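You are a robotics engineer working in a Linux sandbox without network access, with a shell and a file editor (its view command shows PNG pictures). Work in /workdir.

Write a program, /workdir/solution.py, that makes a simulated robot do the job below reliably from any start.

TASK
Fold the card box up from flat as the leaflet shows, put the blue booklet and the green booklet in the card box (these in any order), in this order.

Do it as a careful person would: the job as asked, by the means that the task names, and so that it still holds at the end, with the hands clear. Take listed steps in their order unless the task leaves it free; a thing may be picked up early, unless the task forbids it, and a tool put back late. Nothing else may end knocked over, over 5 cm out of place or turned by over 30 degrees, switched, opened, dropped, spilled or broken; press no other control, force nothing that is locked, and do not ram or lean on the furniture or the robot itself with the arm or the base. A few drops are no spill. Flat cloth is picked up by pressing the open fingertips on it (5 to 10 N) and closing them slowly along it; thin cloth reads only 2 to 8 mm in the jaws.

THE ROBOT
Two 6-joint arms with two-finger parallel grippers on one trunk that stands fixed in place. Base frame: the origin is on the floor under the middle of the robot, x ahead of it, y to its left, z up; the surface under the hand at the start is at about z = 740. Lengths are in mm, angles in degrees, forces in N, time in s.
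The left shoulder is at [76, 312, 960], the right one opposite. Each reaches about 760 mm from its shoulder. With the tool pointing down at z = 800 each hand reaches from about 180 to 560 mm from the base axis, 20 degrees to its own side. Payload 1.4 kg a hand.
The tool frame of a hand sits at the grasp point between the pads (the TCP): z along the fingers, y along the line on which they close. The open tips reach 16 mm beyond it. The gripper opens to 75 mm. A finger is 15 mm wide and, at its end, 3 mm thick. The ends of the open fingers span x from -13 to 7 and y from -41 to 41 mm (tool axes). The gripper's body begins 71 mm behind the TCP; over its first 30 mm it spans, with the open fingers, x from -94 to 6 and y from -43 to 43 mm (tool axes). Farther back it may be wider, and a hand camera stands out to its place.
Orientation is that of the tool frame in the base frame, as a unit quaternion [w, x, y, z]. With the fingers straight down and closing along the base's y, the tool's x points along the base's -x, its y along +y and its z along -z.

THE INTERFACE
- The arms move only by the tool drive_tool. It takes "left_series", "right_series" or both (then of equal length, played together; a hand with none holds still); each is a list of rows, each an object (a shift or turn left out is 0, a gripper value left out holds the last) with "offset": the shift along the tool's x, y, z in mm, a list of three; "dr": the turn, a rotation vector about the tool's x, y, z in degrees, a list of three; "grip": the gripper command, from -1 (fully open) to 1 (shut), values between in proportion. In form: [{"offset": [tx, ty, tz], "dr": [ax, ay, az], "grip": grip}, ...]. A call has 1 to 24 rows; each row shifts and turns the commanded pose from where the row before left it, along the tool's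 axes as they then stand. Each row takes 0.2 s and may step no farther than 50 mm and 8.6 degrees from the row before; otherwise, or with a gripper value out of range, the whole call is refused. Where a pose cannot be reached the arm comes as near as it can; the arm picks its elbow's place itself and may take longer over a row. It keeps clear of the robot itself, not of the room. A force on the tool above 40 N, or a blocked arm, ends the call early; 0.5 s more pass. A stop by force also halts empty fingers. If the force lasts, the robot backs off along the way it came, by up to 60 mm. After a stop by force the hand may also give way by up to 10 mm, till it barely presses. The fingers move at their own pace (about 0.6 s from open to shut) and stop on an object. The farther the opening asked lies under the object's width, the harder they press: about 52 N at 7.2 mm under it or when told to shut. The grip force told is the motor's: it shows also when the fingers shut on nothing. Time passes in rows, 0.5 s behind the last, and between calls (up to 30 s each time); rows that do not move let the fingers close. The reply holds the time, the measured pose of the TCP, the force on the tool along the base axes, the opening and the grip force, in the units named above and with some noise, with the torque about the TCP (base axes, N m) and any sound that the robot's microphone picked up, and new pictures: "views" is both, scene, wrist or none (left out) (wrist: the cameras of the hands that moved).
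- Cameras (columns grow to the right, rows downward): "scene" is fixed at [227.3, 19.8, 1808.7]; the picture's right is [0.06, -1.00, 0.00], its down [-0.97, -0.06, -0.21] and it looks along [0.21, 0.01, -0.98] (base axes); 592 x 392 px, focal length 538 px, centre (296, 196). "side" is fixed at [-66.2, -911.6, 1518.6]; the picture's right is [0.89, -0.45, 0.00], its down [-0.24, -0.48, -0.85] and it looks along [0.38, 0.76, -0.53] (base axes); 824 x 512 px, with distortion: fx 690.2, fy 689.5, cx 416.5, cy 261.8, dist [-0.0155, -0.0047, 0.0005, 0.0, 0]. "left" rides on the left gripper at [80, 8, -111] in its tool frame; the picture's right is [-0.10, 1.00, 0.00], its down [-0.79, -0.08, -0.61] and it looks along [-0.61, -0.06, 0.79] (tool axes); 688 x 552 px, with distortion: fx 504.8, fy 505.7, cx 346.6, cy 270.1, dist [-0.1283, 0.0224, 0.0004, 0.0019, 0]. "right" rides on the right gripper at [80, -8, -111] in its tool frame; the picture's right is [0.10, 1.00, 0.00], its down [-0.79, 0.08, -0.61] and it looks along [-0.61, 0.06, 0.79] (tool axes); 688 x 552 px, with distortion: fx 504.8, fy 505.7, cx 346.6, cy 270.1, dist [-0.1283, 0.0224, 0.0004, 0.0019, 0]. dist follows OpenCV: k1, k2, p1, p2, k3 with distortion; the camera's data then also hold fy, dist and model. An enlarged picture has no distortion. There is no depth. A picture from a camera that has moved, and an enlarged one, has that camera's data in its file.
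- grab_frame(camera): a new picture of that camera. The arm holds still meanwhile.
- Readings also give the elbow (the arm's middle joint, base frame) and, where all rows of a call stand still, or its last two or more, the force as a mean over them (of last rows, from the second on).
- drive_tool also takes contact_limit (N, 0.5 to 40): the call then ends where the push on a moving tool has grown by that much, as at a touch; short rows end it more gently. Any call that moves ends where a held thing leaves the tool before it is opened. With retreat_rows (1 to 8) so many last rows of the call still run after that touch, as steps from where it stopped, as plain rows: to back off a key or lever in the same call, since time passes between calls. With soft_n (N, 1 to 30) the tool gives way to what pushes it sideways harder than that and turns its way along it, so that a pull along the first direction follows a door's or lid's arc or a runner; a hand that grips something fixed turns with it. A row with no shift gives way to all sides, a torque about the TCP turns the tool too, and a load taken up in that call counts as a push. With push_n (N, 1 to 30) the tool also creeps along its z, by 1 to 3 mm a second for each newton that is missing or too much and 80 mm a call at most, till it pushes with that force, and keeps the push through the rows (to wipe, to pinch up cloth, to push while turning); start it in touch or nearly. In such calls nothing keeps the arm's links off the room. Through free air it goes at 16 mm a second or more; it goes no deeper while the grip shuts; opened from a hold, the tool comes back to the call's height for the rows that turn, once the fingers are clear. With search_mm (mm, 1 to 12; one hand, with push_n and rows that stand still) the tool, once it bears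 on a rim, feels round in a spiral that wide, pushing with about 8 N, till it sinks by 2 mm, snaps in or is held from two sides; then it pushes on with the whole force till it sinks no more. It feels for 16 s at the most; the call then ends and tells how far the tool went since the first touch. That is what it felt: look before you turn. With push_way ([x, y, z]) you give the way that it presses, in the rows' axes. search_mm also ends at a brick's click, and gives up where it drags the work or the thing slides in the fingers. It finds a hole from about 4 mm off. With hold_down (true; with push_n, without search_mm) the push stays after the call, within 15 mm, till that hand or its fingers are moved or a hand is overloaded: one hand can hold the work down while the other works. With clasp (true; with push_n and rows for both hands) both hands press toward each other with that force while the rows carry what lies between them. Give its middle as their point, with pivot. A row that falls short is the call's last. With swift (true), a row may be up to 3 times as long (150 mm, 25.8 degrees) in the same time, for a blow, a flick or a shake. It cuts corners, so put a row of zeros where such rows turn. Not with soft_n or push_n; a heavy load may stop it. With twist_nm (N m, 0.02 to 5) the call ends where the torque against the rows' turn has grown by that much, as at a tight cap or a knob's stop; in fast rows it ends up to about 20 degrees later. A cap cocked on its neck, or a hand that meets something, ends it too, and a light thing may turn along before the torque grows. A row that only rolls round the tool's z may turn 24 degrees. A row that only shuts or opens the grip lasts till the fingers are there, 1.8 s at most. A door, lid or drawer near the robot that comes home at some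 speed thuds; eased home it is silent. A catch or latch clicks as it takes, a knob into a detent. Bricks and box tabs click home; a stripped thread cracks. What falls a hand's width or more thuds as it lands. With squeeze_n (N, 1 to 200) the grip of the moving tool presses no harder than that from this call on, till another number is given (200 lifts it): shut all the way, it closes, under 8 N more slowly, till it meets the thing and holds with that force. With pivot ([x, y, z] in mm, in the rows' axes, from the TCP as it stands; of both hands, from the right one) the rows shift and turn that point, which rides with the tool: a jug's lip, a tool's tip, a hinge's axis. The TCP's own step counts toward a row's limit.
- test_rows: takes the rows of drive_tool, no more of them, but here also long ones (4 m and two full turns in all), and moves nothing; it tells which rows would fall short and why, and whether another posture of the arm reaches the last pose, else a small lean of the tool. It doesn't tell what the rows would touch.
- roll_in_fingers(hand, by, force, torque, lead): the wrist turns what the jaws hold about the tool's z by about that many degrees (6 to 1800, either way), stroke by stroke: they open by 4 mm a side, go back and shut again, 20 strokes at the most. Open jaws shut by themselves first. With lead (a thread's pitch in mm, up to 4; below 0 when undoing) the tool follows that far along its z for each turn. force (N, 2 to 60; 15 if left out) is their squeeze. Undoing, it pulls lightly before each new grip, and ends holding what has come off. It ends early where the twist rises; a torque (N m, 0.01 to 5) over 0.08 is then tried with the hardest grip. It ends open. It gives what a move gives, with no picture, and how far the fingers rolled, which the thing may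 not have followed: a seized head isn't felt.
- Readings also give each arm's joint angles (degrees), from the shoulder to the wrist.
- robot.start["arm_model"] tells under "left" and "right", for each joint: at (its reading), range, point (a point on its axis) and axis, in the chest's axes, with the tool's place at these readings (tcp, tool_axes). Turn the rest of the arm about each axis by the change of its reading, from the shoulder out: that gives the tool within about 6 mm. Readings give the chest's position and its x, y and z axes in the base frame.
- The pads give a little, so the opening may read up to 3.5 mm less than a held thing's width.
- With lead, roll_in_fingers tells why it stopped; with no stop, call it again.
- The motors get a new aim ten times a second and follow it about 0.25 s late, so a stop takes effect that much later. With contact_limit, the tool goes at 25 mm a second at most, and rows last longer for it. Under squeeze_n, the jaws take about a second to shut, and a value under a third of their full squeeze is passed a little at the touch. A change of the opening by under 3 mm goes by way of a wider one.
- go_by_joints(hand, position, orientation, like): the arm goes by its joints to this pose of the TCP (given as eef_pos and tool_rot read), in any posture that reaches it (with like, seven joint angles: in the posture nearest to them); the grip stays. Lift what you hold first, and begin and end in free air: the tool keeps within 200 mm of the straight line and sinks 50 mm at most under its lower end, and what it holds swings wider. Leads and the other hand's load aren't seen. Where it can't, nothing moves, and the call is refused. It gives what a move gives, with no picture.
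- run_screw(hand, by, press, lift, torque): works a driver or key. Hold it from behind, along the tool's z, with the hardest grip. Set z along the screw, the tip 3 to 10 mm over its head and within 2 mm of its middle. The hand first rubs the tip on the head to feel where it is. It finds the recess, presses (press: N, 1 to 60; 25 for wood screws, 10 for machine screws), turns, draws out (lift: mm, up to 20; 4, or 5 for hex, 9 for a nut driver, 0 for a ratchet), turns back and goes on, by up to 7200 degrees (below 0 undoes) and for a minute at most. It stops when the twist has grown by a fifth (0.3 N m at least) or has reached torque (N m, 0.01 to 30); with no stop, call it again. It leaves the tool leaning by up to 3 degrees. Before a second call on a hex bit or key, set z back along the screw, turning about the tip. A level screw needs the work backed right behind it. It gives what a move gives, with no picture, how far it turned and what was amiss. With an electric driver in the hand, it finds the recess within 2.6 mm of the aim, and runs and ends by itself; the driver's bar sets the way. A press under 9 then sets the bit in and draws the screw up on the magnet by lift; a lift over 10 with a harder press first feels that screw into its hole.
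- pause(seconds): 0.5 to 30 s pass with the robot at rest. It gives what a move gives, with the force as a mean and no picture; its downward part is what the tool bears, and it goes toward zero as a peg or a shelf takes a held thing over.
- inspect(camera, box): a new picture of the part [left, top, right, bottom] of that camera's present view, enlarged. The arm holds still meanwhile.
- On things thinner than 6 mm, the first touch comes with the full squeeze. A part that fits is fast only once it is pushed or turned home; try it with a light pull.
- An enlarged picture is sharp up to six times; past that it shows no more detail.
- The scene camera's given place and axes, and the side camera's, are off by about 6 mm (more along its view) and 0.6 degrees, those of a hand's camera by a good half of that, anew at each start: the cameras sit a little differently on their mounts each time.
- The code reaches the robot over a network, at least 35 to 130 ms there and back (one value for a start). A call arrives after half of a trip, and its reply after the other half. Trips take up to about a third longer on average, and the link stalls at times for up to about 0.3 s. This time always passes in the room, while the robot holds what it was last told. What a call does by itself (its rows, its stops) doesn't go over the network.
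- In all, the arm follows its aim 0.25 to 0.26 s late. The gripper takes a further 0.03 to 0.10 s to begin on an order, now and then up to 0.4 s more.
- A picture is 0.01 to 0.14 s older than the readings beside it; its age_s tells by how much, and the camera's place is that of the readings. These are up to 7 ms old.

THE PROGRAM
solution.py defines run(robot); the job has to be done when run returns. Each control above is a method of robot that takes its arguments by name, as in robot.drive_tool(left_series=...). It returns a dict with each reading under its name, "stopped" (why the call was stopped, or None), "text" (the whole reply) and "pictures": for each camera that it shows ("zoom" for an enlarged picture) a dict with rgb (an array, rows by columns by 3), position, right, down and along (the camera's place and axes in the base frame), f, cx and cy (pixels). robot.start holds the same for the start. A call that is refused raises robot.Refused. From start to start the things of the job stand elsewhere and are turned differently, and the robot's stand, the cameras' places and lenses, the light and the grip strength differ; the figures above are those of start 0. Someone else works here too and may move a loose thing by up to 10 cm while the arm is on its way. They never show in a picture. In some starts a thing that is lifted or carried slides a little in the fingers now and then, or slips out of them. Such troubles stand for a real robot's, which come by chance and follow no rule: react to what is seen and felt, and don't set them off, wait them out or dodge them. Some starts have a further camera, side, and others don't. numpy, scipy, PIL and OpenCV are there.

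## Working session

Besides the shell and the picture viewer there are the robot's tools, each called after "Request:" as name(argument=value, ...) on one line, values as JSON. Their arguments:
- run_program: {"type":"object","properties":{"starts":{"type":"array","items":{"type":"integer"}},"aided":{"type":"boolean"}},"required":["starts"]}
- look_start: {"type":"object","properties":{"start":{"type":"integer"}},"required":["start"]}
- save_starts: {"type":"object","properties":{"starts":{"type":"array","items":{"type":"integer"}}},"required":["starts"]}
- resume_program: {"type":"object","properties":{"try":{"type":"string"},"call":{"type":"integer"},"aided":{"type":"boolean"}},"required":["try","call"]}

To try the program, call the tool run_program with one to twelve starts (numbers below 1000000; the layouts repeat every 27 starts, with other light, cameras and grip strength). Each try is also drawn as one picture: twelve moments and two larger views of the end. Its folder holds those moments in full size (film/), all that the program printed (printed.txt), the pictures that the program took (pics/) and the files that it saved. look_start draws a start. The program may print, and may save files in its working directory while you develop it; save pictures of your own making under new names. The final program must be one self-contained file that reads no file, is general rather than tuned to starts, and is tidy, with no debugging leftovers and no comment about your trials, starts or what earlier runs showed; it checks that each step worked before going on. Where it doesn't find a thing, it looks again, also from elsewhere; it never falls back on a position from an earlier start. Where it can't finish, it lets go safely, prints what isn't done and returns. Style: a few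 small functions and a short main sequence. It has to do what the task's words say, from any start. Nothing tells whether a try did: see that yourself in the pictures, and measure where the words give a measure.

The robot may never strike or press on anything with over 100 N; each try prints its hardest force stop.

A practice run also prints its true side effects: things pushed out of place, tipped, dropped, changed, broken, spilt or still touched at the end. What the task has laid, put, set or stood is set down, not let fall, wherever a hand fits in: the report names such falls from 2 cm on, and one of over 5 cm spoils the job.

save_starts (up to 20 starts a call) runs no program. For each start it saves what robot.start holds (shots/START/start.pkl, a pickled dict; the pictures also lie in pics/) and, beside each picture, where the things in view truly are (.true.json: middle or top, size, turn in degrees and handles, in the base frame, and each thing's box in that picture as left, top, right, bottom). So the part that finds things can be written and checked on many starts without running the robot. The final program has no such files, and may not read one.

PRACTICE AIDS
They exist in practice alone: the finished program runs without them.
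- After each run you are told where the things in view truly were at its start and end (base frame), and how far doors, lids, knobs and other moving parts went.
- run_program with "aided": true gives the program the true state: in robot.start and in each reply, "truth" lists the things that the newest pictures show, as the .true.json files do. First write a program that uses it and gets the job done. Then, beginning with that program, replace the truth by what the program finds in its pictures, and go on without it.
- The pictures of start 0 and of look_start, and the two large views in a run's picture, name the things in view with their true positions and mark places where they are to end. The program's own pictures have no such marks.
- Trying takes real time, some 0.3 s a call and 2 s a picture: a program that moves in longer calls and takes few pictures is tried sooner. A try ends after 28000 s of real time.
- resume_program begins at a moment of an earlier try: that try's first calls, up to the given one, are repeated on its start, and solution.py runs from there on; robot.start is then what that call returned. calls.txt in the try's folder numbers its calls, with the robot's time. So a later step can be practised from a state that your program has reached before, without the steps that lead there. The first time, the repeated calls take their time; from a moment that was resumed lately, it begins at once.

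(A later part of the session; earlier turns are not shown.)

```bash
cd /workdir && cat re8.sh && cat mk.sh && cat p4.py
```

```text
#!/bin/bash
# re8.sh : practice only - retry the right end of 088_start8114 from a parked moment, with the calibration of 089
./mk.sh 089_start8114 $1 "cell.box.update(flap_angles('right',50,10,5)); cell.clicks=0
for h in cell.hands: h.asked=h.read(); h.put_down=[]
locate(cell)
for k in range($2):
    try: close_end(left,right); log('RESULT ok'); break
    except Failed as e: print(e); clear(cell); locate(cell)
clear(cell)"
#!/bin/bash
# mk.sh -> dev build; mk.sh final; mk.sh RUNDIRPREFIX CALL 'python body of resumed(cell,left,right)'
cd /workdir
if [ "$1" = final ]; then cat p1.py p2.py p3.py p4.py > solution.py; exit; fi
cat p1.py p2.py p3.py p4.py dev.py > solution.py
if [ -n "$2" ]; then python3 - "$@" >> solution.py <<'P'
import sys,glob,pickle
H=pickle.load(open(glob.glob('runs/%s*/hist.pkl'%sys.argv[1])[0],'rb')); print('STATE=%r'%H[int(sys.argv[2])])
print('def resumed(cell,left,right):\n'+''.join('    '+l+'\n' for l in sys.argv[3].split('\n')))
P
fi
python3 -m py_compile solution.py

# ------------------------------------------------------------------------ keeping track of the box

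def park(hand):
    """Take the hand out of the scene camera's way."""
    place = hand.local(np.array([265, SIDE[hand.name] * 480, 940]))
    if np.linalg.norm(hand.where() - place) > 30:
        hand.jump(Aim(place, along(0, -SIDE[hand.name] * hand.cell.box['yaw'])))


def withdraw(hand):
    """Set down what the hand holds, let go, draw the fingers back along themselves and park."""
    way, hand.put_down = hand.put_down, []
    if way and hand.opening() > 0.8:
        with suppress(Failed):
            hand.move(*way)
    place, rot = hand.pose()
    if way or place[2] < 100:
        hand.jaws(*np.minimum(hand.opening() + np.array([13, 28]), 75).tolist())
        back = place - 60 * rot[:, 2]
        with suppress(Failed):
            hand.move(Aim(back, rot), Aim((*back[:2], max(back[2], 110)), rot), step=20)
    park(hand)


def clear(cell):
    """Withdraw both hands, a holding one last."""
    for hand in sorted(cell.hands, key=lambda hand: len(hand.put_down)):
        with suppress(Failed):
            withdraw(hand)


def search(cell):
    """Views of the work place: from the scene camera, then from the free hands at several places."""
    yield cell.scene()
    for x, y in ((400, 180), (400, 350), (480, 280), (400, 480), (320, 280)):
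        for hand in cell.hands:
            if not hand.put_down:
                hand.jump(Aim(hand.local(np.array([x, SIDE[hand.name] * y, 920])), across(0, 0)))
                view = hand.view()
                park(hand)
                yield view


def locate(cell):
    """Find the box while no hand hides it. Gives how far it is from where it was last seen."""
    last, spread = cell.box, {'x': 100, 'y': 100, 'yaw': 5, 'z': 8}
    for view in search(cell):
        fits = []
        for yaw in (0, -12, 12, -24, 24):
            if all(agreeing < 230 for _, agreeing in fits):
                box, _ = fit_box(view, {**last, 'yaw': last['yaw'] + yaw}, spread, 200)
                fits.append(fit_box(view, box, spread, 20))
        box, agreeing = max(fits, key=lambda fit: fit[1])
        if agreeing > 120:
            cell.box = {'home': box['x'], **box, 'z': 0}
            return np.hypot(box['x'] - last['x'], box['y'] - last['y'])
    raise Failed('the box is not to be seen')


def calibrate(hand):
    """Learn the arm's errors by looking at the flat blank in several postures and by touching it."""
    cell, arm, views = hand.cell, hand.arm, []
    arm.error = np.zeros(15)

    def fit(*touches):
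        if fit_arm(arm, views, cell.box, touches) < 40 or abs(arm.error / arm.ERROR_SPREAD).max() > 5:
            arm.error = np.zeros(15)
            raise Failed(f'the {hand.name} camera does not agree with the scene camera')

    x = np.clip(400 - cell.box['x'], -120, 30)
    for place, rot in (((x, 150, 110), along()), ((x - 25, 100, 60), along(45)), ((x, 110, 110), across(0, 5)),
                       ((x - 20, 60, 90), across(25)), ((x, 110, 70), across())):
        hand.move(Aim(place, rot, opening=75), step=45)
        views.append(hand.view())
        fit()
    x = np.clip(x, -40, 0)
    hand.move(Aim((x, 40, 60), across(), opening=0), Aim((x, 40, 18), across()), step=30)
    hand.move(*[Aim((x, 40, 3), across(), force=(0, 0, -5))] * 2, step=8)
    fit(arm.joints_of(hand.read()))
    hand.move(Aim((x, 40, 60), across()), Aim((x, 200, 130), across(0, 5)), step=45)
    park(hand)
    if locate(cell) > 4:
        raise Failed('the blank has moved meanwhile')


def see(hand, spread, reach, guesses=({},)):
    """Update the box from this hand's camera. Spread says which values to fit, and how sure they are."""
    view = hand.view()
    fits = [fit_box(view, {**hand.cell.box, **guess}, spread, reach) for guess in guesses]
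    box, agreeing = max(fits, key=lambda fit: fit[1] + 10 * (fit is fits[0]))
    if agreeing < 50:
        raise Failed('the box is not where it was')
    hand.cell.box = box
    return view


def look(hand, *hinges, guesses=({},)):
    """Look at the box from above this hand's end, and update its place and these hinges."""
    cell = hand.cell
    held = any(other.put_down for other in cell.hands)
    for _ in range(2):
        before = box_frame(cell.box)[0]
        hand.jump(Aim((min(0, 420 - cell.box['x']), 165, 130), across(0, 5)))
        hand.jaws(75)
        view = see(hand, {'x': 15, 'y': 15, 'yaw': 6, **dict.fromkeys(hinges, 12)}, 24 if held else 104, guesses)
        if np.linalg.norm(box_frame(cell.box)[0] - before) < 25:
            return view
    raise Failed('the box does not stay in its place')


def shift_to_reach(cell, reach, room):
    """The shift along x that brings the box within this reach, as far as this room on the board allows."""
    x = cell.box['x']
    goal = np.clip(x, *np.add(reach, cell.hands[0].arm.error[6]))
    return np.clip(goal, *np.add(room, cell.box['home'])) - x


def shove_blank(cell):
    """Shove the blank by its two end flaps to where it lies on the board and both hands reach it well."""
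    for tries_left in (3, 2, 1, 0):
        look(cell.hands[0])
        shift = shift_to_reach(cell, (350, 485), (-26, 36))
        if abs(shift) < 6 or not tries_left:
            return
        edge, way = -62 * np.sign(shift), np.sign(shift)
        at = lambda x, z, force=(0, 0, 0): Aim((x, 170, z), across(0, 15), TIP, force, 0)
        for hand in cell.hands:
            hand.jump(at(edge - 12 * way, 90))
        for step, aims in ((25, [at(edge - 12 * way, 14)]),
                           (6, [at(edge - 12 * way, 0, (0, 0, -3)), at(edge + shift, 0, (1.5 * way, 0, -3))]),
                           (15, [at(edge + shift - 8 * way, 4), at(edge + shift - 8 * way, 70)])):
            cell.move(dict.fromkeys(cell.hands, aims), step)
        cell.box['x'] += shift


# ---------------------------------------------------------------------------------- the long walls

GRIP_Y = 32                     # where a hand takes the front wall
BACK_REST = 37                  # the angle that the back wall keeps once the blank has been tipped up
FRONT_FINGER = (5, -37.5, 16)   # tip of the open finger that is nearer the robot, in tool axes
BACK_FINGER = (5, 20, 16)       # tip of the other one, at an opening of 40


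def on_wall(y, angle, reach=21, lift=0, force=(0, 0, 0), opening=None):
    """The jaws astride the front wall, which stands at this angle, their tips at this reach from its hinge."""
    c, s = cos_sin(angle)
    return Aim((-WALL_X - reach * c, y, MID + reach * s + lift), across(90 - angle), TIP, force, opening)


def on_tipped_wall(tilt, angle, shift=0, force=(0, 0, 0), opening=None, floor=0):
    """The same while the base is tipped up about the back wall's crease and drawn along by shift."""
    c, s = cos_sin(tilt)
    aim = on_wall(GRIP_Y, angle, 22, floor + 2 * WALL_X * s, force, opening)
    return aim._replace(place=np.add(aim.place, (shift + 2 * WALL_X * (1 - c), 0, 0)))


def on_edge(floor, tilt, lean, depth, push):
    """The front finger on the edge of the tipped blank, with its tip reaching past it by depth."""
    (c, s), (lean_c, lean_s), rub = cos_sin(tilt), cos_sin(lean), min(2, 0.5 + tilt / 14)
    place = WALL_X - 171 * c + depth * lean_s, GRIP_Y, floor + 171 * s - depth * lean_c
    return Aim(place, across(lean), FRONT_FINGER, (push * c + rub * s, 0, rub * c - push * s))


def check_wall(holder):
    if not 0.8 < holder.opening() < 7:
        raise Failed('the front wall is not in the jaws')


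def pin_back_wall(hand):
    """Press the flat back wall on the board, nearer its crease where it overhangs the board's edge."""
    overhang = max(0, hand.cell.box['x'] - hand.cell.box['home'] - 28)
    at = lambda z, force=(0, 0, 0): Aim((94 - overhang, 5, z), across(-overhang / 2), TIP, force, 0)
    hand.move(at(75), at(16), step=40)
    hand.move(at(3), at(3, (-3, 0, -15)), step=8)
    return at(12)


def flick_front_edge(hand):
    """Rub the blank's front edge upwards till the base stays tipped up. Gives the board's height and the tilt."""
    at = lambda x, z, force=(0, 0, 0): Aim((x, GRIP_Y, z), across(5), FRONT_FINGER, force, 75)
    for _ in range(5):
        hand.move(at(-126, 45), at(-123, 12), step=40)
        hand.move(at(-120, 0, (0, 0, -3)), step=4)
        floor = hand.where(FRONT_FINGER)[2]
        hand.move(at(-110, floor, (5.5, 0, -3)), step=5)
        hand.move(*[on_edge(floor, tilt, 5, 0, push) for tilt, push in ((8, 6), (21, 7), (36, 7))], step=50)
        hand.move(at(-128, 100), step=30)
        see(hand, {'x': 3, 'y': 3, 'yaw': 2, 'tilt': 5}, 20, [{'tilt': tilt} for tilt in (4, 14, 24, 36)])
        tilt = hand.cell.box.pop('tilt')
        if tilt > 2:
            return floor, tilt
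    raise Failed('the front edge does not come up')


def bite_front_wall(hand, floor, tilt):
    """Get a finger under the raised edge, tip the base up further and shut the jaws on the front wall."""
    height = 171 * cos_sin(tilt)[1]
    depth = min(20, height - 3)
    before = lambda z, lean: Aim((-124, GRIP_Y, z), across(lean), FRONT_FINGER)
    hand.move(before(height + 10, 5), step=30)
    hand.move(before(floor + height - depth, 8), on_edge(floor, tilt, 12, depth, 3.5), step=8)
    hand.move(*[on_edge(floor, max(t, tilt), lean, depth, 3.5) for t, lean in np.linspace((tilt, 12), (25, 25), 4)[1:]],
              step=25)
    hand.move(on_edge(floor, max(31, tilt), 29, depth / 2 + 14, 2), on_edge(floor, 35, 32, 30, 1),
              on_edge(floor, 38, 35, 32, 0))
    hand.move(*[on_tipped_wall(50, 55, opening=opening, floor=floor) for opening in (60, 40, 20, 0, 0, 0, 0)], step=40)
    check_wall(hand)
    hand.put_down = [on_tipped_wall(30, 60), on_tipped_wall(0, 75)]


def raise_front(holder, worker):
    """Tip the blank up about the back wall's crease, take the front wall in the jaws and fold it."""
    cell = worker.cell
    shove_blank(cell)
    worker.jump(Aim((max(-110, 290 - cell.box['x']), 200, 130), across(0, 5)))
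    off_wall = pin_back_wall(holder)
    floor, tilt = flick_front_edge(worker)
    bite_front_wall(worker, floor, tilt)
    at = lambda *way, force=(0, 0, 0): on_tipped_wall(*way, force=force, floor=floor)
    worker.move(at(58, 66, force=(1.7, 0, 1.1)), at(68, 76, force=(1.9, 0, 0.7)), step=12)
    cell.pause(3)
    worker.move(at(58, 64), at(46, 56))
    holder.move(off_wall, Aim((100, 40, 60), across()), Aim((50, 130, 120), across()), step=25)
    shift = shift_to_reach(cell, (378, 378), (-85, 62))
    worker.move(at(30, 60, shift / 2), at(15, 65, shift), at(0, 75, shift, force=(0, 0, -2)))
    check_wall(worker)
    cell.box.update(x=cell.box['x'] + shift, front=75, back=BACK_REST)


def steady(holder, angle, force):
    """Hold the front wall at this angle and press the box on the board with it."""
    _, y, z = holder.where()
    reach = np.clip((z - MID) / cos_sin(holder.cell.box['front'])[1], 14, 32)
    holder.put_down = [on_wall(y, angle, reach)]
    holder.move(on_wall(y, angle, reach, force=force))
    holder.cell.box['front'] = angle
    check_wall(holder)


def take_wall(holder, worker):
    """Have the holder take the front wall, unless it has it, and the worker let go."""
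    if worker.put_down:
        withdraw(worker)
    if not holder.put_down:
        look(holder, 'front', guesses=[{}, {'front': 56}, {'front': 85}])
        angle = holder.cell.box['front']
        holder.move(on_wall(GRIP_Y, angle, 80, opening=40), on_wall(GRIP_Y, angle), step=20)
        holder.jaws(25, 12, 0, 0)
        steady(holder, max(angle, 85), (0, 0, -3))


def on_back_wall(x, z, force=(0, 0, 0), y=50):
    return Aim((x, y, z), across(-8, 22), BACK_FINGER, force, 40)


def raise_back_wall(hand):
    """Draw the back wall upright by its edge, with one pad."""
    def pad(angle, depth, push):
        c, s = cos_sin(angle)
        return on_back_wall(WALL_X + 48 * c, 48 * s - depth, (-push, 0, 0.4 * push * c))

    rest = np.clip(hand.cell.box['back'], BACK_REST, 85)
    c, s = cos_sin(rest)
    hand.move(on_back_wall(74 + 48 * c, 75), on_back_wall(74 + 48 * c, 48 * s - 12), step=25)
    hand.move(*[pad(*point) for point in np.linspace((rest, 8, 1.5), (85, 13, 4.5), 5)], step=12)


def press_back_wall(holder, worker):
    """Push the raised back wall over onto the base and press it there, so that it springs back to upright."""
    hinge = WALL_X - holder.where()[0]  # from the holder, which goes along when the box is pushed

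    def tip(angle, radius, push, force=None):
        c, s = cos_sin(angle)
        return on_back_wall(holder.where()[0] + hinge + radius * c, MID + radius * s, force or (-push * s, 0, push * c))

    def polar():
        x, _, z = worker.where(BACK_FINGER) - (holder.where()[0] + hinge, 0, MID)
        return np.degrees(np.arctan2(z, x)) % 360, np.hypot(x, z)

    push, radius, (angle, now) = 4, 33, polar()
    for _ in range(22):
        if angle > 150 or push > (9 if angle > 122 else 12):
            break
        goal = angle + 11
        worker.move(tip(goal, radius, push))
        angle, now = polar()
        push, radius = max(2, push + 0.127 * (goal - angle)), np.clip(radius + (33 - now) / 2, 26, 40)
    for force in (14, 19, 23):
        if 122 < angle < 157:  # folded further, it would lean in and jam its ears
            worker.move(tip(angle + 3, 34, 0, (-4, 0, -force)), step=6)
            angle, _ = polar()
    worker.cell.pause(4)
    worker.move(*[tip(min(back, angle), 33, push) for back, push in ((150, 5), (120, 2), (90, 0))],
                on_back_wall(78, 35), on_back_wall(78, 75), on_back_wall(50, 120, y=150))
    if angle < 143:
        raise Failed('the back wall did not go over')


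def fold_back_wall(holder, worker):
    cell = worker.cell
    take_wall(holder, worker)
    steady(holder, 98, (0, 0, -3))
    cell.pause(2)
    look(worker, 'front', 'back', guesses=[{}, {'back': 62}, {'back': 85}])
    steady(holder, 85, (1, 0, -12))  # the front crease then holds the base down
    raise_back_wall(worker)
    steady(holder, 65, (2, 0, -12))  # out of the worker's way
    press_back_wall(holder, worker)
    upright = {'back': 89, 'left back ear': -20, 'right back ear': -20}
    look(worker, 'front', 'back', guesses=[upright, {'back': 62}, {'back': BACK_REST}])
    if cell.box['back'] < 76:
        raise Failed('the back wall does not stay up')
    cell.box.update(upright)


# ---------------------------------------------------------------------------------------- the ends

def fold_ear(hand, wall, rest):
    """Sweep an ear round with one finger, then pinch it against its wall, so that it rests square."""
    sx, rot = WALL[wall], across(0, 32)

    def sweep(angle, z=20):
        (c, s), push = cos_sin(angle), np.interp(angle, (-30, 0, 45, 135), (0, 3.5, 3.5, 0))
        place = sx * (65 - 40 * s + 9 * c), EAR_Y + 40 * c + 9 * s, z
        return Aim(place, rot, (-2, sx * -28, 16), (-sx * push * c, -push * s, 0), 56)

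    def astride(x, z, opening):
        return Aim((sx * x, 62, z), rot, (-2, 0, 16), opening=opening)

    first = min(rest - 20, -45 if wall == 'back' else -20)
    hand.move(sweep(first, 75), sweep(first), step=25)
    hand.move(*[sweep(angle) for angle in np.linspace(first, 120, 11)[1:]], astride(60, 22, 56), step=12)
    hand.jaws(40, 25, 15, 15)
    hand.cell.pause(1)
    hand.move(*[astride(64 - opening / 2, 22, opening) for opening in (20, 35, 45)],
              astride(39, 30, 45), astride(50, 80, 45))


def fold_ears(hand):
    """Fold in both ears at this hand's end, again where one is not seen to stand square."""
    cell, ears = hand.cell, {wall: f'{hand.name} {wall} ear' for wall in ('back', 'front')}
    for tries_left in (3, 2, 1, 0):
        view = look(hand)
        rests = {wall: min(measure_hinge(view, cell.box, ear, range(-60, 120, 3)), cell.box.get(ear, 0) + 10)
                 for wall, ear in ears.items()}
        if min(rests.values()) > 68:
            return
        for wall, rest in rests.items():
            if rest <= 68 and tries_left:
                fold_ear(hand, wall, rest)
                cell.box[ears[wall]] = 88
    raise Failed(f'the ears of the {hand.name} end do not stay in')


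def on_flap(y, z, lean, opening=0, finger=-1, push=0, press=0):
    """The inner (-1) or the outer (1) finger's tip at the box's end, pushing inwards and pressing down."""
    return Aim((-25, y, z), along(lean), (0, finger * opening / 2, 16), (0, -push, -press), opening)


def flap_angles(end, outer, top, inner):
    return {f'{end} outer': outer, f'{end} top': top, f'{end} inner': inner}


def follow(holder, grip):
    """Note how far the box has been pushed along with the hand that holds it at this y."""
    check_wall(holder)
    holder.cell.box['y'] += SIDE[holder.name] * (holder.where()[1] - grip)


def sweep_flap(holder, worker, grip):
    """Lift the box, get a finger under the end flap and sweep it up and over the ears."""
    worker.jump(on_flap(170, 120, 10))
    worker.move(on_flap(170, 110, 10), on_flap(214, 80, 45), on_flap(216, 36, 45), step=30)
    holder.move(on_wall(grip, 66, lift=60))
    check_wall(holder)
    worker.move(on_flap(210, 30, 45), on_flap(180, 28, 45))
    worker.cell.move({holder: [on_wall(grip, 84), on_wall(grip, 84, force=(0, 0, -6))],
                      worker: [on_flap(176, 28, 45), on_flap(173, 29, 45, push=0.5, press=-1)]})
    steady(holder, 84, (0, 0, -10))
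    follow(holder, grip)
    worker.move(on_flap(165, 43, 45, push=1, press=-1), on_flap(152, 59, 45, push=1, press=-1),
                on_flap(135, 72, 45, push=1.5, press=-0.5))
    worker.cell.box.update(flap_angles(worker.name, 50, 10, 5))
    worker.move(*[on_flap(135, 72, 45, opening, push=1.5) for opening in (25, 50, 50, 50)])
    worker.move(on_flap(115, 81, 45, 50, push=2), on_flap(96, 83, 45, 50, push=2.5))
    steady(holder, 90, (0, -2, -12))
    for aim in on_flap(78, 82, 45, 50, push=2.5, press=1), on_flap(65, 71, 43, 50, push=2, press=3):
        follow(holder, grip)
        worker.move(aim)


def crease_flap(holder, worker, grip):
    """Prop the flap's outer wall with one finger, and fold the rest of it over with the other."""
    for z, opening, press in ((33, 42, 4), (33, 34, 6), (33, 27, 9), (30, 24, 12)):
        follow(holder, grip)
        aim = on_flap(96, z, 45, opening, 1, 3, press)
        worker.move(aim, aim)
        if worker.where(aim.tip)[2] < 15:
            raise Failed('the finger has slid off the flap')
    worker.cell.pause(2)
    follow(holder, grip)


def on_end(y, z, lean, opening=None, press=0):
    """The jaws astride the end wall, with their grasp point at this place."""
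    return Aim((-25, y, z), along(lean), (0, 0, 0), (0, 0, -press), opening)


def roll_flap_in(hand):
    """Roll the flap's inner wall down, till the jaws stand astride both of its walls."""
    hand.move(on_flap(96, 30, 40, 30, 1, 2, 8), on_flap(96, 30, 30, 40, 1, 2, 5), on_flap(96, 28, 20, 42, 1, 2, 4),
              on_flap(96, 26, 10, 38, 1, 1, 4))
    hand.move(on_end(81, 36, 0, 31, 3), on_end(83, 26, -2, 26, 5))
    hand.move(on_end(87, 26, -2, press=3))


def seat_tabs(holder, worker, grip):
    """Pinch the end's two walls together and rock their tabs into the slots; again higher up if they do not click."""
    cell = worker.cell
    for _ in range(3):
        worker.jaws(*[0] * 8, squeeze=32)
        if not 5.5 < worker.opening() < 18:
            raise Failed('the end wall is not in the jaws')
        for lean in (-8, -14):
            if cell.clicks < TABS:
                worker.move(on_end(90, worker.where((0, 0, 0))[2], lean, press=10))
        worker.move(Aim(*worker.pose()))
        worker.jaws(22, 22)
        follow(holder, grip)
        worker.move(on_end(88, 32, 0))
        if cell.clicks >= TABS:
            break
    worker.move(on_end(88, 100, 0))


def press_ridge(hand, x):
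    """Press the top of the end wall with the back of a finger till its tabs have clicked."""
    at = lambda z, press=0: Aim((x, 86, z), along(55), (0, 8, 0), (0, 0, -press), 0)
    hand.jump(at(105))
    hand.move(at(62), step=25)
    for press in (4, 10, 16, 22):
        if hand.cell.clicks < TABS and hand.where((0, 8, 0))[2] > 44:
            hand.move(at(52, press), at(52, press), step=10)
    hand.move(at(56), at(105), step=20)


def fold_end(holder, worker):
    cell, end = worker.cell, worker.name
    take_wall(holder, worker)
    steady(holder, 89, (0, 0, -8))
    if f'{end} outer' in cell.box:  # the flap has been up before, and hides the ears
        shapes = (50, 10, 5), (75, 15, 5), (55, 55, 10), (90, 80, 100)
        look(worker, f'{end} outer', f'{end} top', guesses=[flap_angles(end, *shape) for shape in shapes])
    else:
        fold_ears(worker)
    grip = holder.where()[1]
    if cell.box.get(f'{end} outer', 0) < 80:
        sweep_flap(holder, worker, grip)
        crease_flap(holder, worker, grip)
        roll_flap_in(worker)
    else:  # it stands folded in, but is not locked
        worker.move(on_end(86, 80, 0, 36), on_end(86, 32, 0), step=20)
    seat_tabs(holder, worker, grip)
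    for x in (-10, 25):
        if cell.clicks < TABS:
            follow(holder, grip)
            press_ridge(worker, x)


def close_end(holder, worker):
    """Close the worker's end of the box. It is locked once its tabs have been heard to click."""
    cell = worker.cell
    if cell.clicks < TABS:
        fold_end(holder, worker)
    if cell.clicks < TABS:
        raise Failed('its tabs have not clicked')
    cell.box.update(flap_angles(worker.name, 90, 80, 100))
    cell.clicks = 0


# ------------------------------------------------------------------------------------ the booklets

def find_booklet(cell, colour):
    """The middle of the booklet's top, and the direction of its short side."""
    for view in search(cell):
        near = box_frame(cell.box)[0]
        top = find_cover(view, colour, near, 520) or find_pages(view, near)
        if top:
            return top
    raise Failed(f'the {colour} booklet is not to be seen')


def stands_on_edge(top):
    return top[0][2] > BOARD_Z + BOOKLET[2]


def outside_by(place):
    """How far a place in the box's frame lies outside its walls."""
    return max(abs(place[0]) - WALL_X, abs(place[1]) - END_Y)


def at_booklet(hand, top, z, back=0):
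    """The jaws astride a booklet's short side, their tips at this height."""
    yaw = (SIDE[hand.name] * (top[1] - hand.cell.box['yaw'])) % 180 - 90
    place = hand.local(top[0]) * (1, 1, 0) + turn(0, 0, yaw) @ (-back, 0, z)
    if outside_by(place) < 0 and z > 32 and not stands_on_edge(top):
        place[1] = np.clip(place[1], -39, 39)  # so that the open fingers pass the rim
    return Aim(place, along(0, yaw), (0, 0, 16))


def check_booklet(hand, width=BOOKLET[1]):
    if abs(hand.opening() - width) > 6:
        raise Failed('the booklet is not in the jaws')


def lower(hand, aim, step, slack):
    """Go down to an aim, and make sure that nothing holds the hand up. Gives the height reached."""
    hand.move(aim, step=step)
    height = hand.where(aim.tip)[2]
    if height > aim.place[2] + slack:
        raise Failed('something is in the way')
    return height


def lay_flat(hand, pages):
    """Take a booklet that stands on edge to a free place beside the box, and lean it over there."""
    at = lambda z, lean: Aim((0, 215, z), along(lean), (0, 0, 16))
    hand.jaws(40)
    hand.jump(at_booklet(hand, pages, 110))
    hand.move(at_booklet(hand, pages, 70))
    height = lower(hand, at_booklet(hand, pages, 40), 7, 14)
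    hand.move(at_booklet(hand, pages, height + 1))
    hand.jaws(*[0] * 6, squeeze=35)
    check_booklet(hand, BOOKLET[2])
    hand.put_down = [at_booklet(hand, pages, height + 65), at(height + 65, 0), at(height + 10, 40),
                     at(0.77 * height + 7, 40)]  # where its lower edge meets the board
    withdraw(hand)


def draw_box_away(hand):
    """Hook the shut fingers into the box and draw it away from this hand's side."""
    at = lambda y, z: Aim((0, y, z), along(), (0, 0, 16), opening=0)
    hand.jump(at(-60, 100))
    hand.move(at(-60, 70), at(-60, 70))
    lower(hand, at(-60, 34), 10, 9)
    hand.move(at(-125, 34), at(-115, 34), at(-115, 100), step=10)


def free_booklet(hand, top):
    """Make sure that the booklet lies flat and that the fingers have room beside it."""
    if stands_on_edge(top):
        lay_flat(hand, top)
        raise Failed('it stood on edge')
    aim = at_booklet(hand, top, 0)
    fingers = [aim.place + aim.rot @ (x, y, 0) for x in (-13, 7) for y in (-43, 43)]
    if outside_by(aim.place) > 0 and min(map(outside_by, fingers)) < 6:
        draw_box_away(hand)
        raise Failed('it lay too near the box')


def pick_booklet(hand, colour, cover):
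    hand.jaws(75)
    hand.jump(at_booklet(hand, cover, 100, 15))
    for _ in range(2):
        cover = find_cover(hand.view(), colour, cover[0], 130)
        if cover is None:
            raise Failed(f'the {colour} booklet is not where it was')
        hand.move(at_booklet(hand, cover, 64), step=20)
    lower(hand, at_booklet(hand, cover, 35), 15, 9)
    hand.move(at_booklet(hand, cover, 31))
    floor = lower(hand, at_booklet(hand, cover, -10), 7, 21)
    hand.move(at_booklet(hand, cover, floor + 4))
    hand.jaws(*[0] * 6, squeeze=35)
    check_booklet(hand)
    hand.put_down = [at_booklet(hand, cover, z) for z in (76, floor + 4)]


def lay_booklet(hand, y):
    """Lift the booklet over the wall and set it down at this place along the box."""
    at = lambda z, back=0: Aim((-back, y, z), along(), (0, 0, 16))
    hand.move(hand.put_down[0], step=20)
    check_booklet(hand)
    hand.move(at(76), step=25)
    check_booklet(hand)
    hand.put_down.insert(0, at(76))
    lower(hand, at(28), 15, 14)
    hand.move(at(5), step=6)
    check_booklet(hand)
    hand.put_down = []
    hand.jaws(*[min(hand.opening() + 8, 75)] * 2)
    hand.move(at(70), at(100, 15), step=20)


def lies_in_box(cell, top):
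    return outside_by(cell.hands[0].local(top[0])) < -25 and not stands_on_edge(top)


def put_in(cell, colour, side):
    """Lay this booklet in the box's half on this side."""
    clear(cell)
    locate(cell)
    top = find_booklet(cell, colour)
    if lies_in_box(cell, top):
        if colour in cell.laid:
            return
        cell.laid.add(colour)  # it has slipped in, and is taken up once more to be set down
    hand = max(cell.hands, key=lambda hand: hand.local(top[0])[1])
    free_booklet(hand, top)
    pick_booklet(hand, colour, top)
    lay_booklet(hand, 36 * SIDE[side] * SIDE[hand.name])
    cell.laid.add(colour)
    park(hand)
    locate(cell)
    if not lies_in_box(cell, find_booklet(cell, colour)):
        raise Failed(f'the {colour} booklet does not lie in the box')


# ----------------------------------------------------------------------------------------- the job

def attempt(cell, name, step):
    """Try a step till it works. After a failure the hands let go, and the box is found anew."""
    for number in range(6):
        try:
            if number or 'home' not in cell.box:
                locate(cell)
            step()
            return True
        except Failed as failure:
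            print(f'Trying to {name}: {failure}')
            clear(cell)
    return False


def run(robot):
    cell = Cell(robot)
    left, right = cell.hands
    steps = [('calibrate the right arm', lambda: calibrate(right)),
             ('calibrate the left arm', lambda: calibrate(left)),
             ('fold the front wall', lambda: raise_front(left, right)),
             ('fold the back wall', lambda: fold_back_wall(right, left)),
             ('close the left end', lambda: close_end(right, left)),
             ('close the right end', lambda: close_end(left, right)),
             ('put the blue booklet in', lambda: put_in(cell, 'blue', 'left')),
             ('put the green booklet in', lambda: put_in(cell, 'green', 'right'))]
    for hand in cell.hands:
        with suppress(Failed):
            park(hand)
    while steps and attempt(cell, *steps[0]):
        del steps[0]
    if steps:
        print('Not done:', ', '.join(name for name, _ in steps))
```

```bash
cd /workdir && diff old/v76/p4.py p4.py; wc -l p1.py p2.py p3.py p4.py; ls runs | tail -12
```

```text
405,408c405,408
< def roll_flap_in(hand):
<     """Roll the flap's inner wall down, pinch the two walls together and rock their tabs into the slots."""
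<     def astride(y, z, lean, opening=None, press=0):
<         return Aim((-25, y, z), along(lean), (0, 0, 0), (0, 0, -press), opening)
---
> def on_end(y, z, lean, opening=None, press=0):
>     """The jaws astride the end wall, with their grasp point at this place."""
>     return Aim((-25, y, z), along(lean), (0, 0, 0), (0, 0, -press), opening)
> 
409a410,411
> def roll_flap_in(hand):
>     """Roll the flap's inner wall down, till the jaws stand astride both of its walls."""
412,422c414,434
<     hand.move(astride(81, 36, 0, 31, 3), astride(83, 26, -2, 26, 5))
<     hand.move(astride(87, 26, -2, press=3))
<     hand.jaws(*[0] * 8, squeeze=32)
<     if not 5.5 < hand.opening() < 18:
<         raise Failed('the end wall is not in the jaws')
<     for lean in (-8, -14):
<         if hand.cell.clicks < TABS:
<             hand.move(astride(90, hand.where((0, 0, 0))[2], lean, press=10))
<     hand.move(Aim(*hand.pose()))
<     hand.jaws(22, 22)
<     hand.move(astride(88, 35, 0), astride(88, 100, 0))
---
>     hand.move(on_end(81, 36, 0, 31, 3), on_end(83, 26, -2, 26, 5))
>     hand.move(on_end(87, 26, -2, press=3))
> 
> 
> def seat_tabs(holder, worker, grip):
>     """Pinch the end's two walls together and rock their tabs into the slots; again higher up if they do not click."""
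>     cell = worker.cell
>     for _ in range(3):
>         worker.jaws(*[0] * 8, squeeze=32)
>         if not 5.5 < worker.opening() < 18:
>             raise Failed('the end wall is not in the jaws')
>         for lean in (-8, -14):
>             if cell.clicks < TABS:
>                 worker.move(on_end(90, worker.where((0, 0, 0))[2], lean, press=10))
>         worker.move(Aim(*worker.pose()))
>         worker.jaws(22, 22)
>         follow(holder, grip)
>         worker.move(on_end(88, 32, 0))
>         if cell.clicks >= TABS:
>             break
>     worker.move(on_end(88, 100, 0))
446,448c458,464
<     sweep_flap(holder, worker, grip)
<     crease_flap(holder, worker, grip)
<     roll_flap_in(worker)
---
>     if cell.box.get(f'{end} outer', 0) < 80:
>         sweep_flap(holder, worker, grip)
>         crease_flap(holder, worker, grip)
>         roll_flap_in(worker)
>     else:  # it stands folded in, but is not locked
>         worker.move(on_end(86, 80, 0, 36), on_end(86, 32, 0), step=20)
>     seat_tabs(holder, worker, grip)
  115 p1.py
  284 p2.py
  148 p3.py
  652 p4.py
 1199 total
086_start130
087_start130
088_start8109
088_start8110
088_start8111
088_start8112
088_start8113
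088_start8114
089_start8114
090_start8114
091_start8114
092_start8114
```

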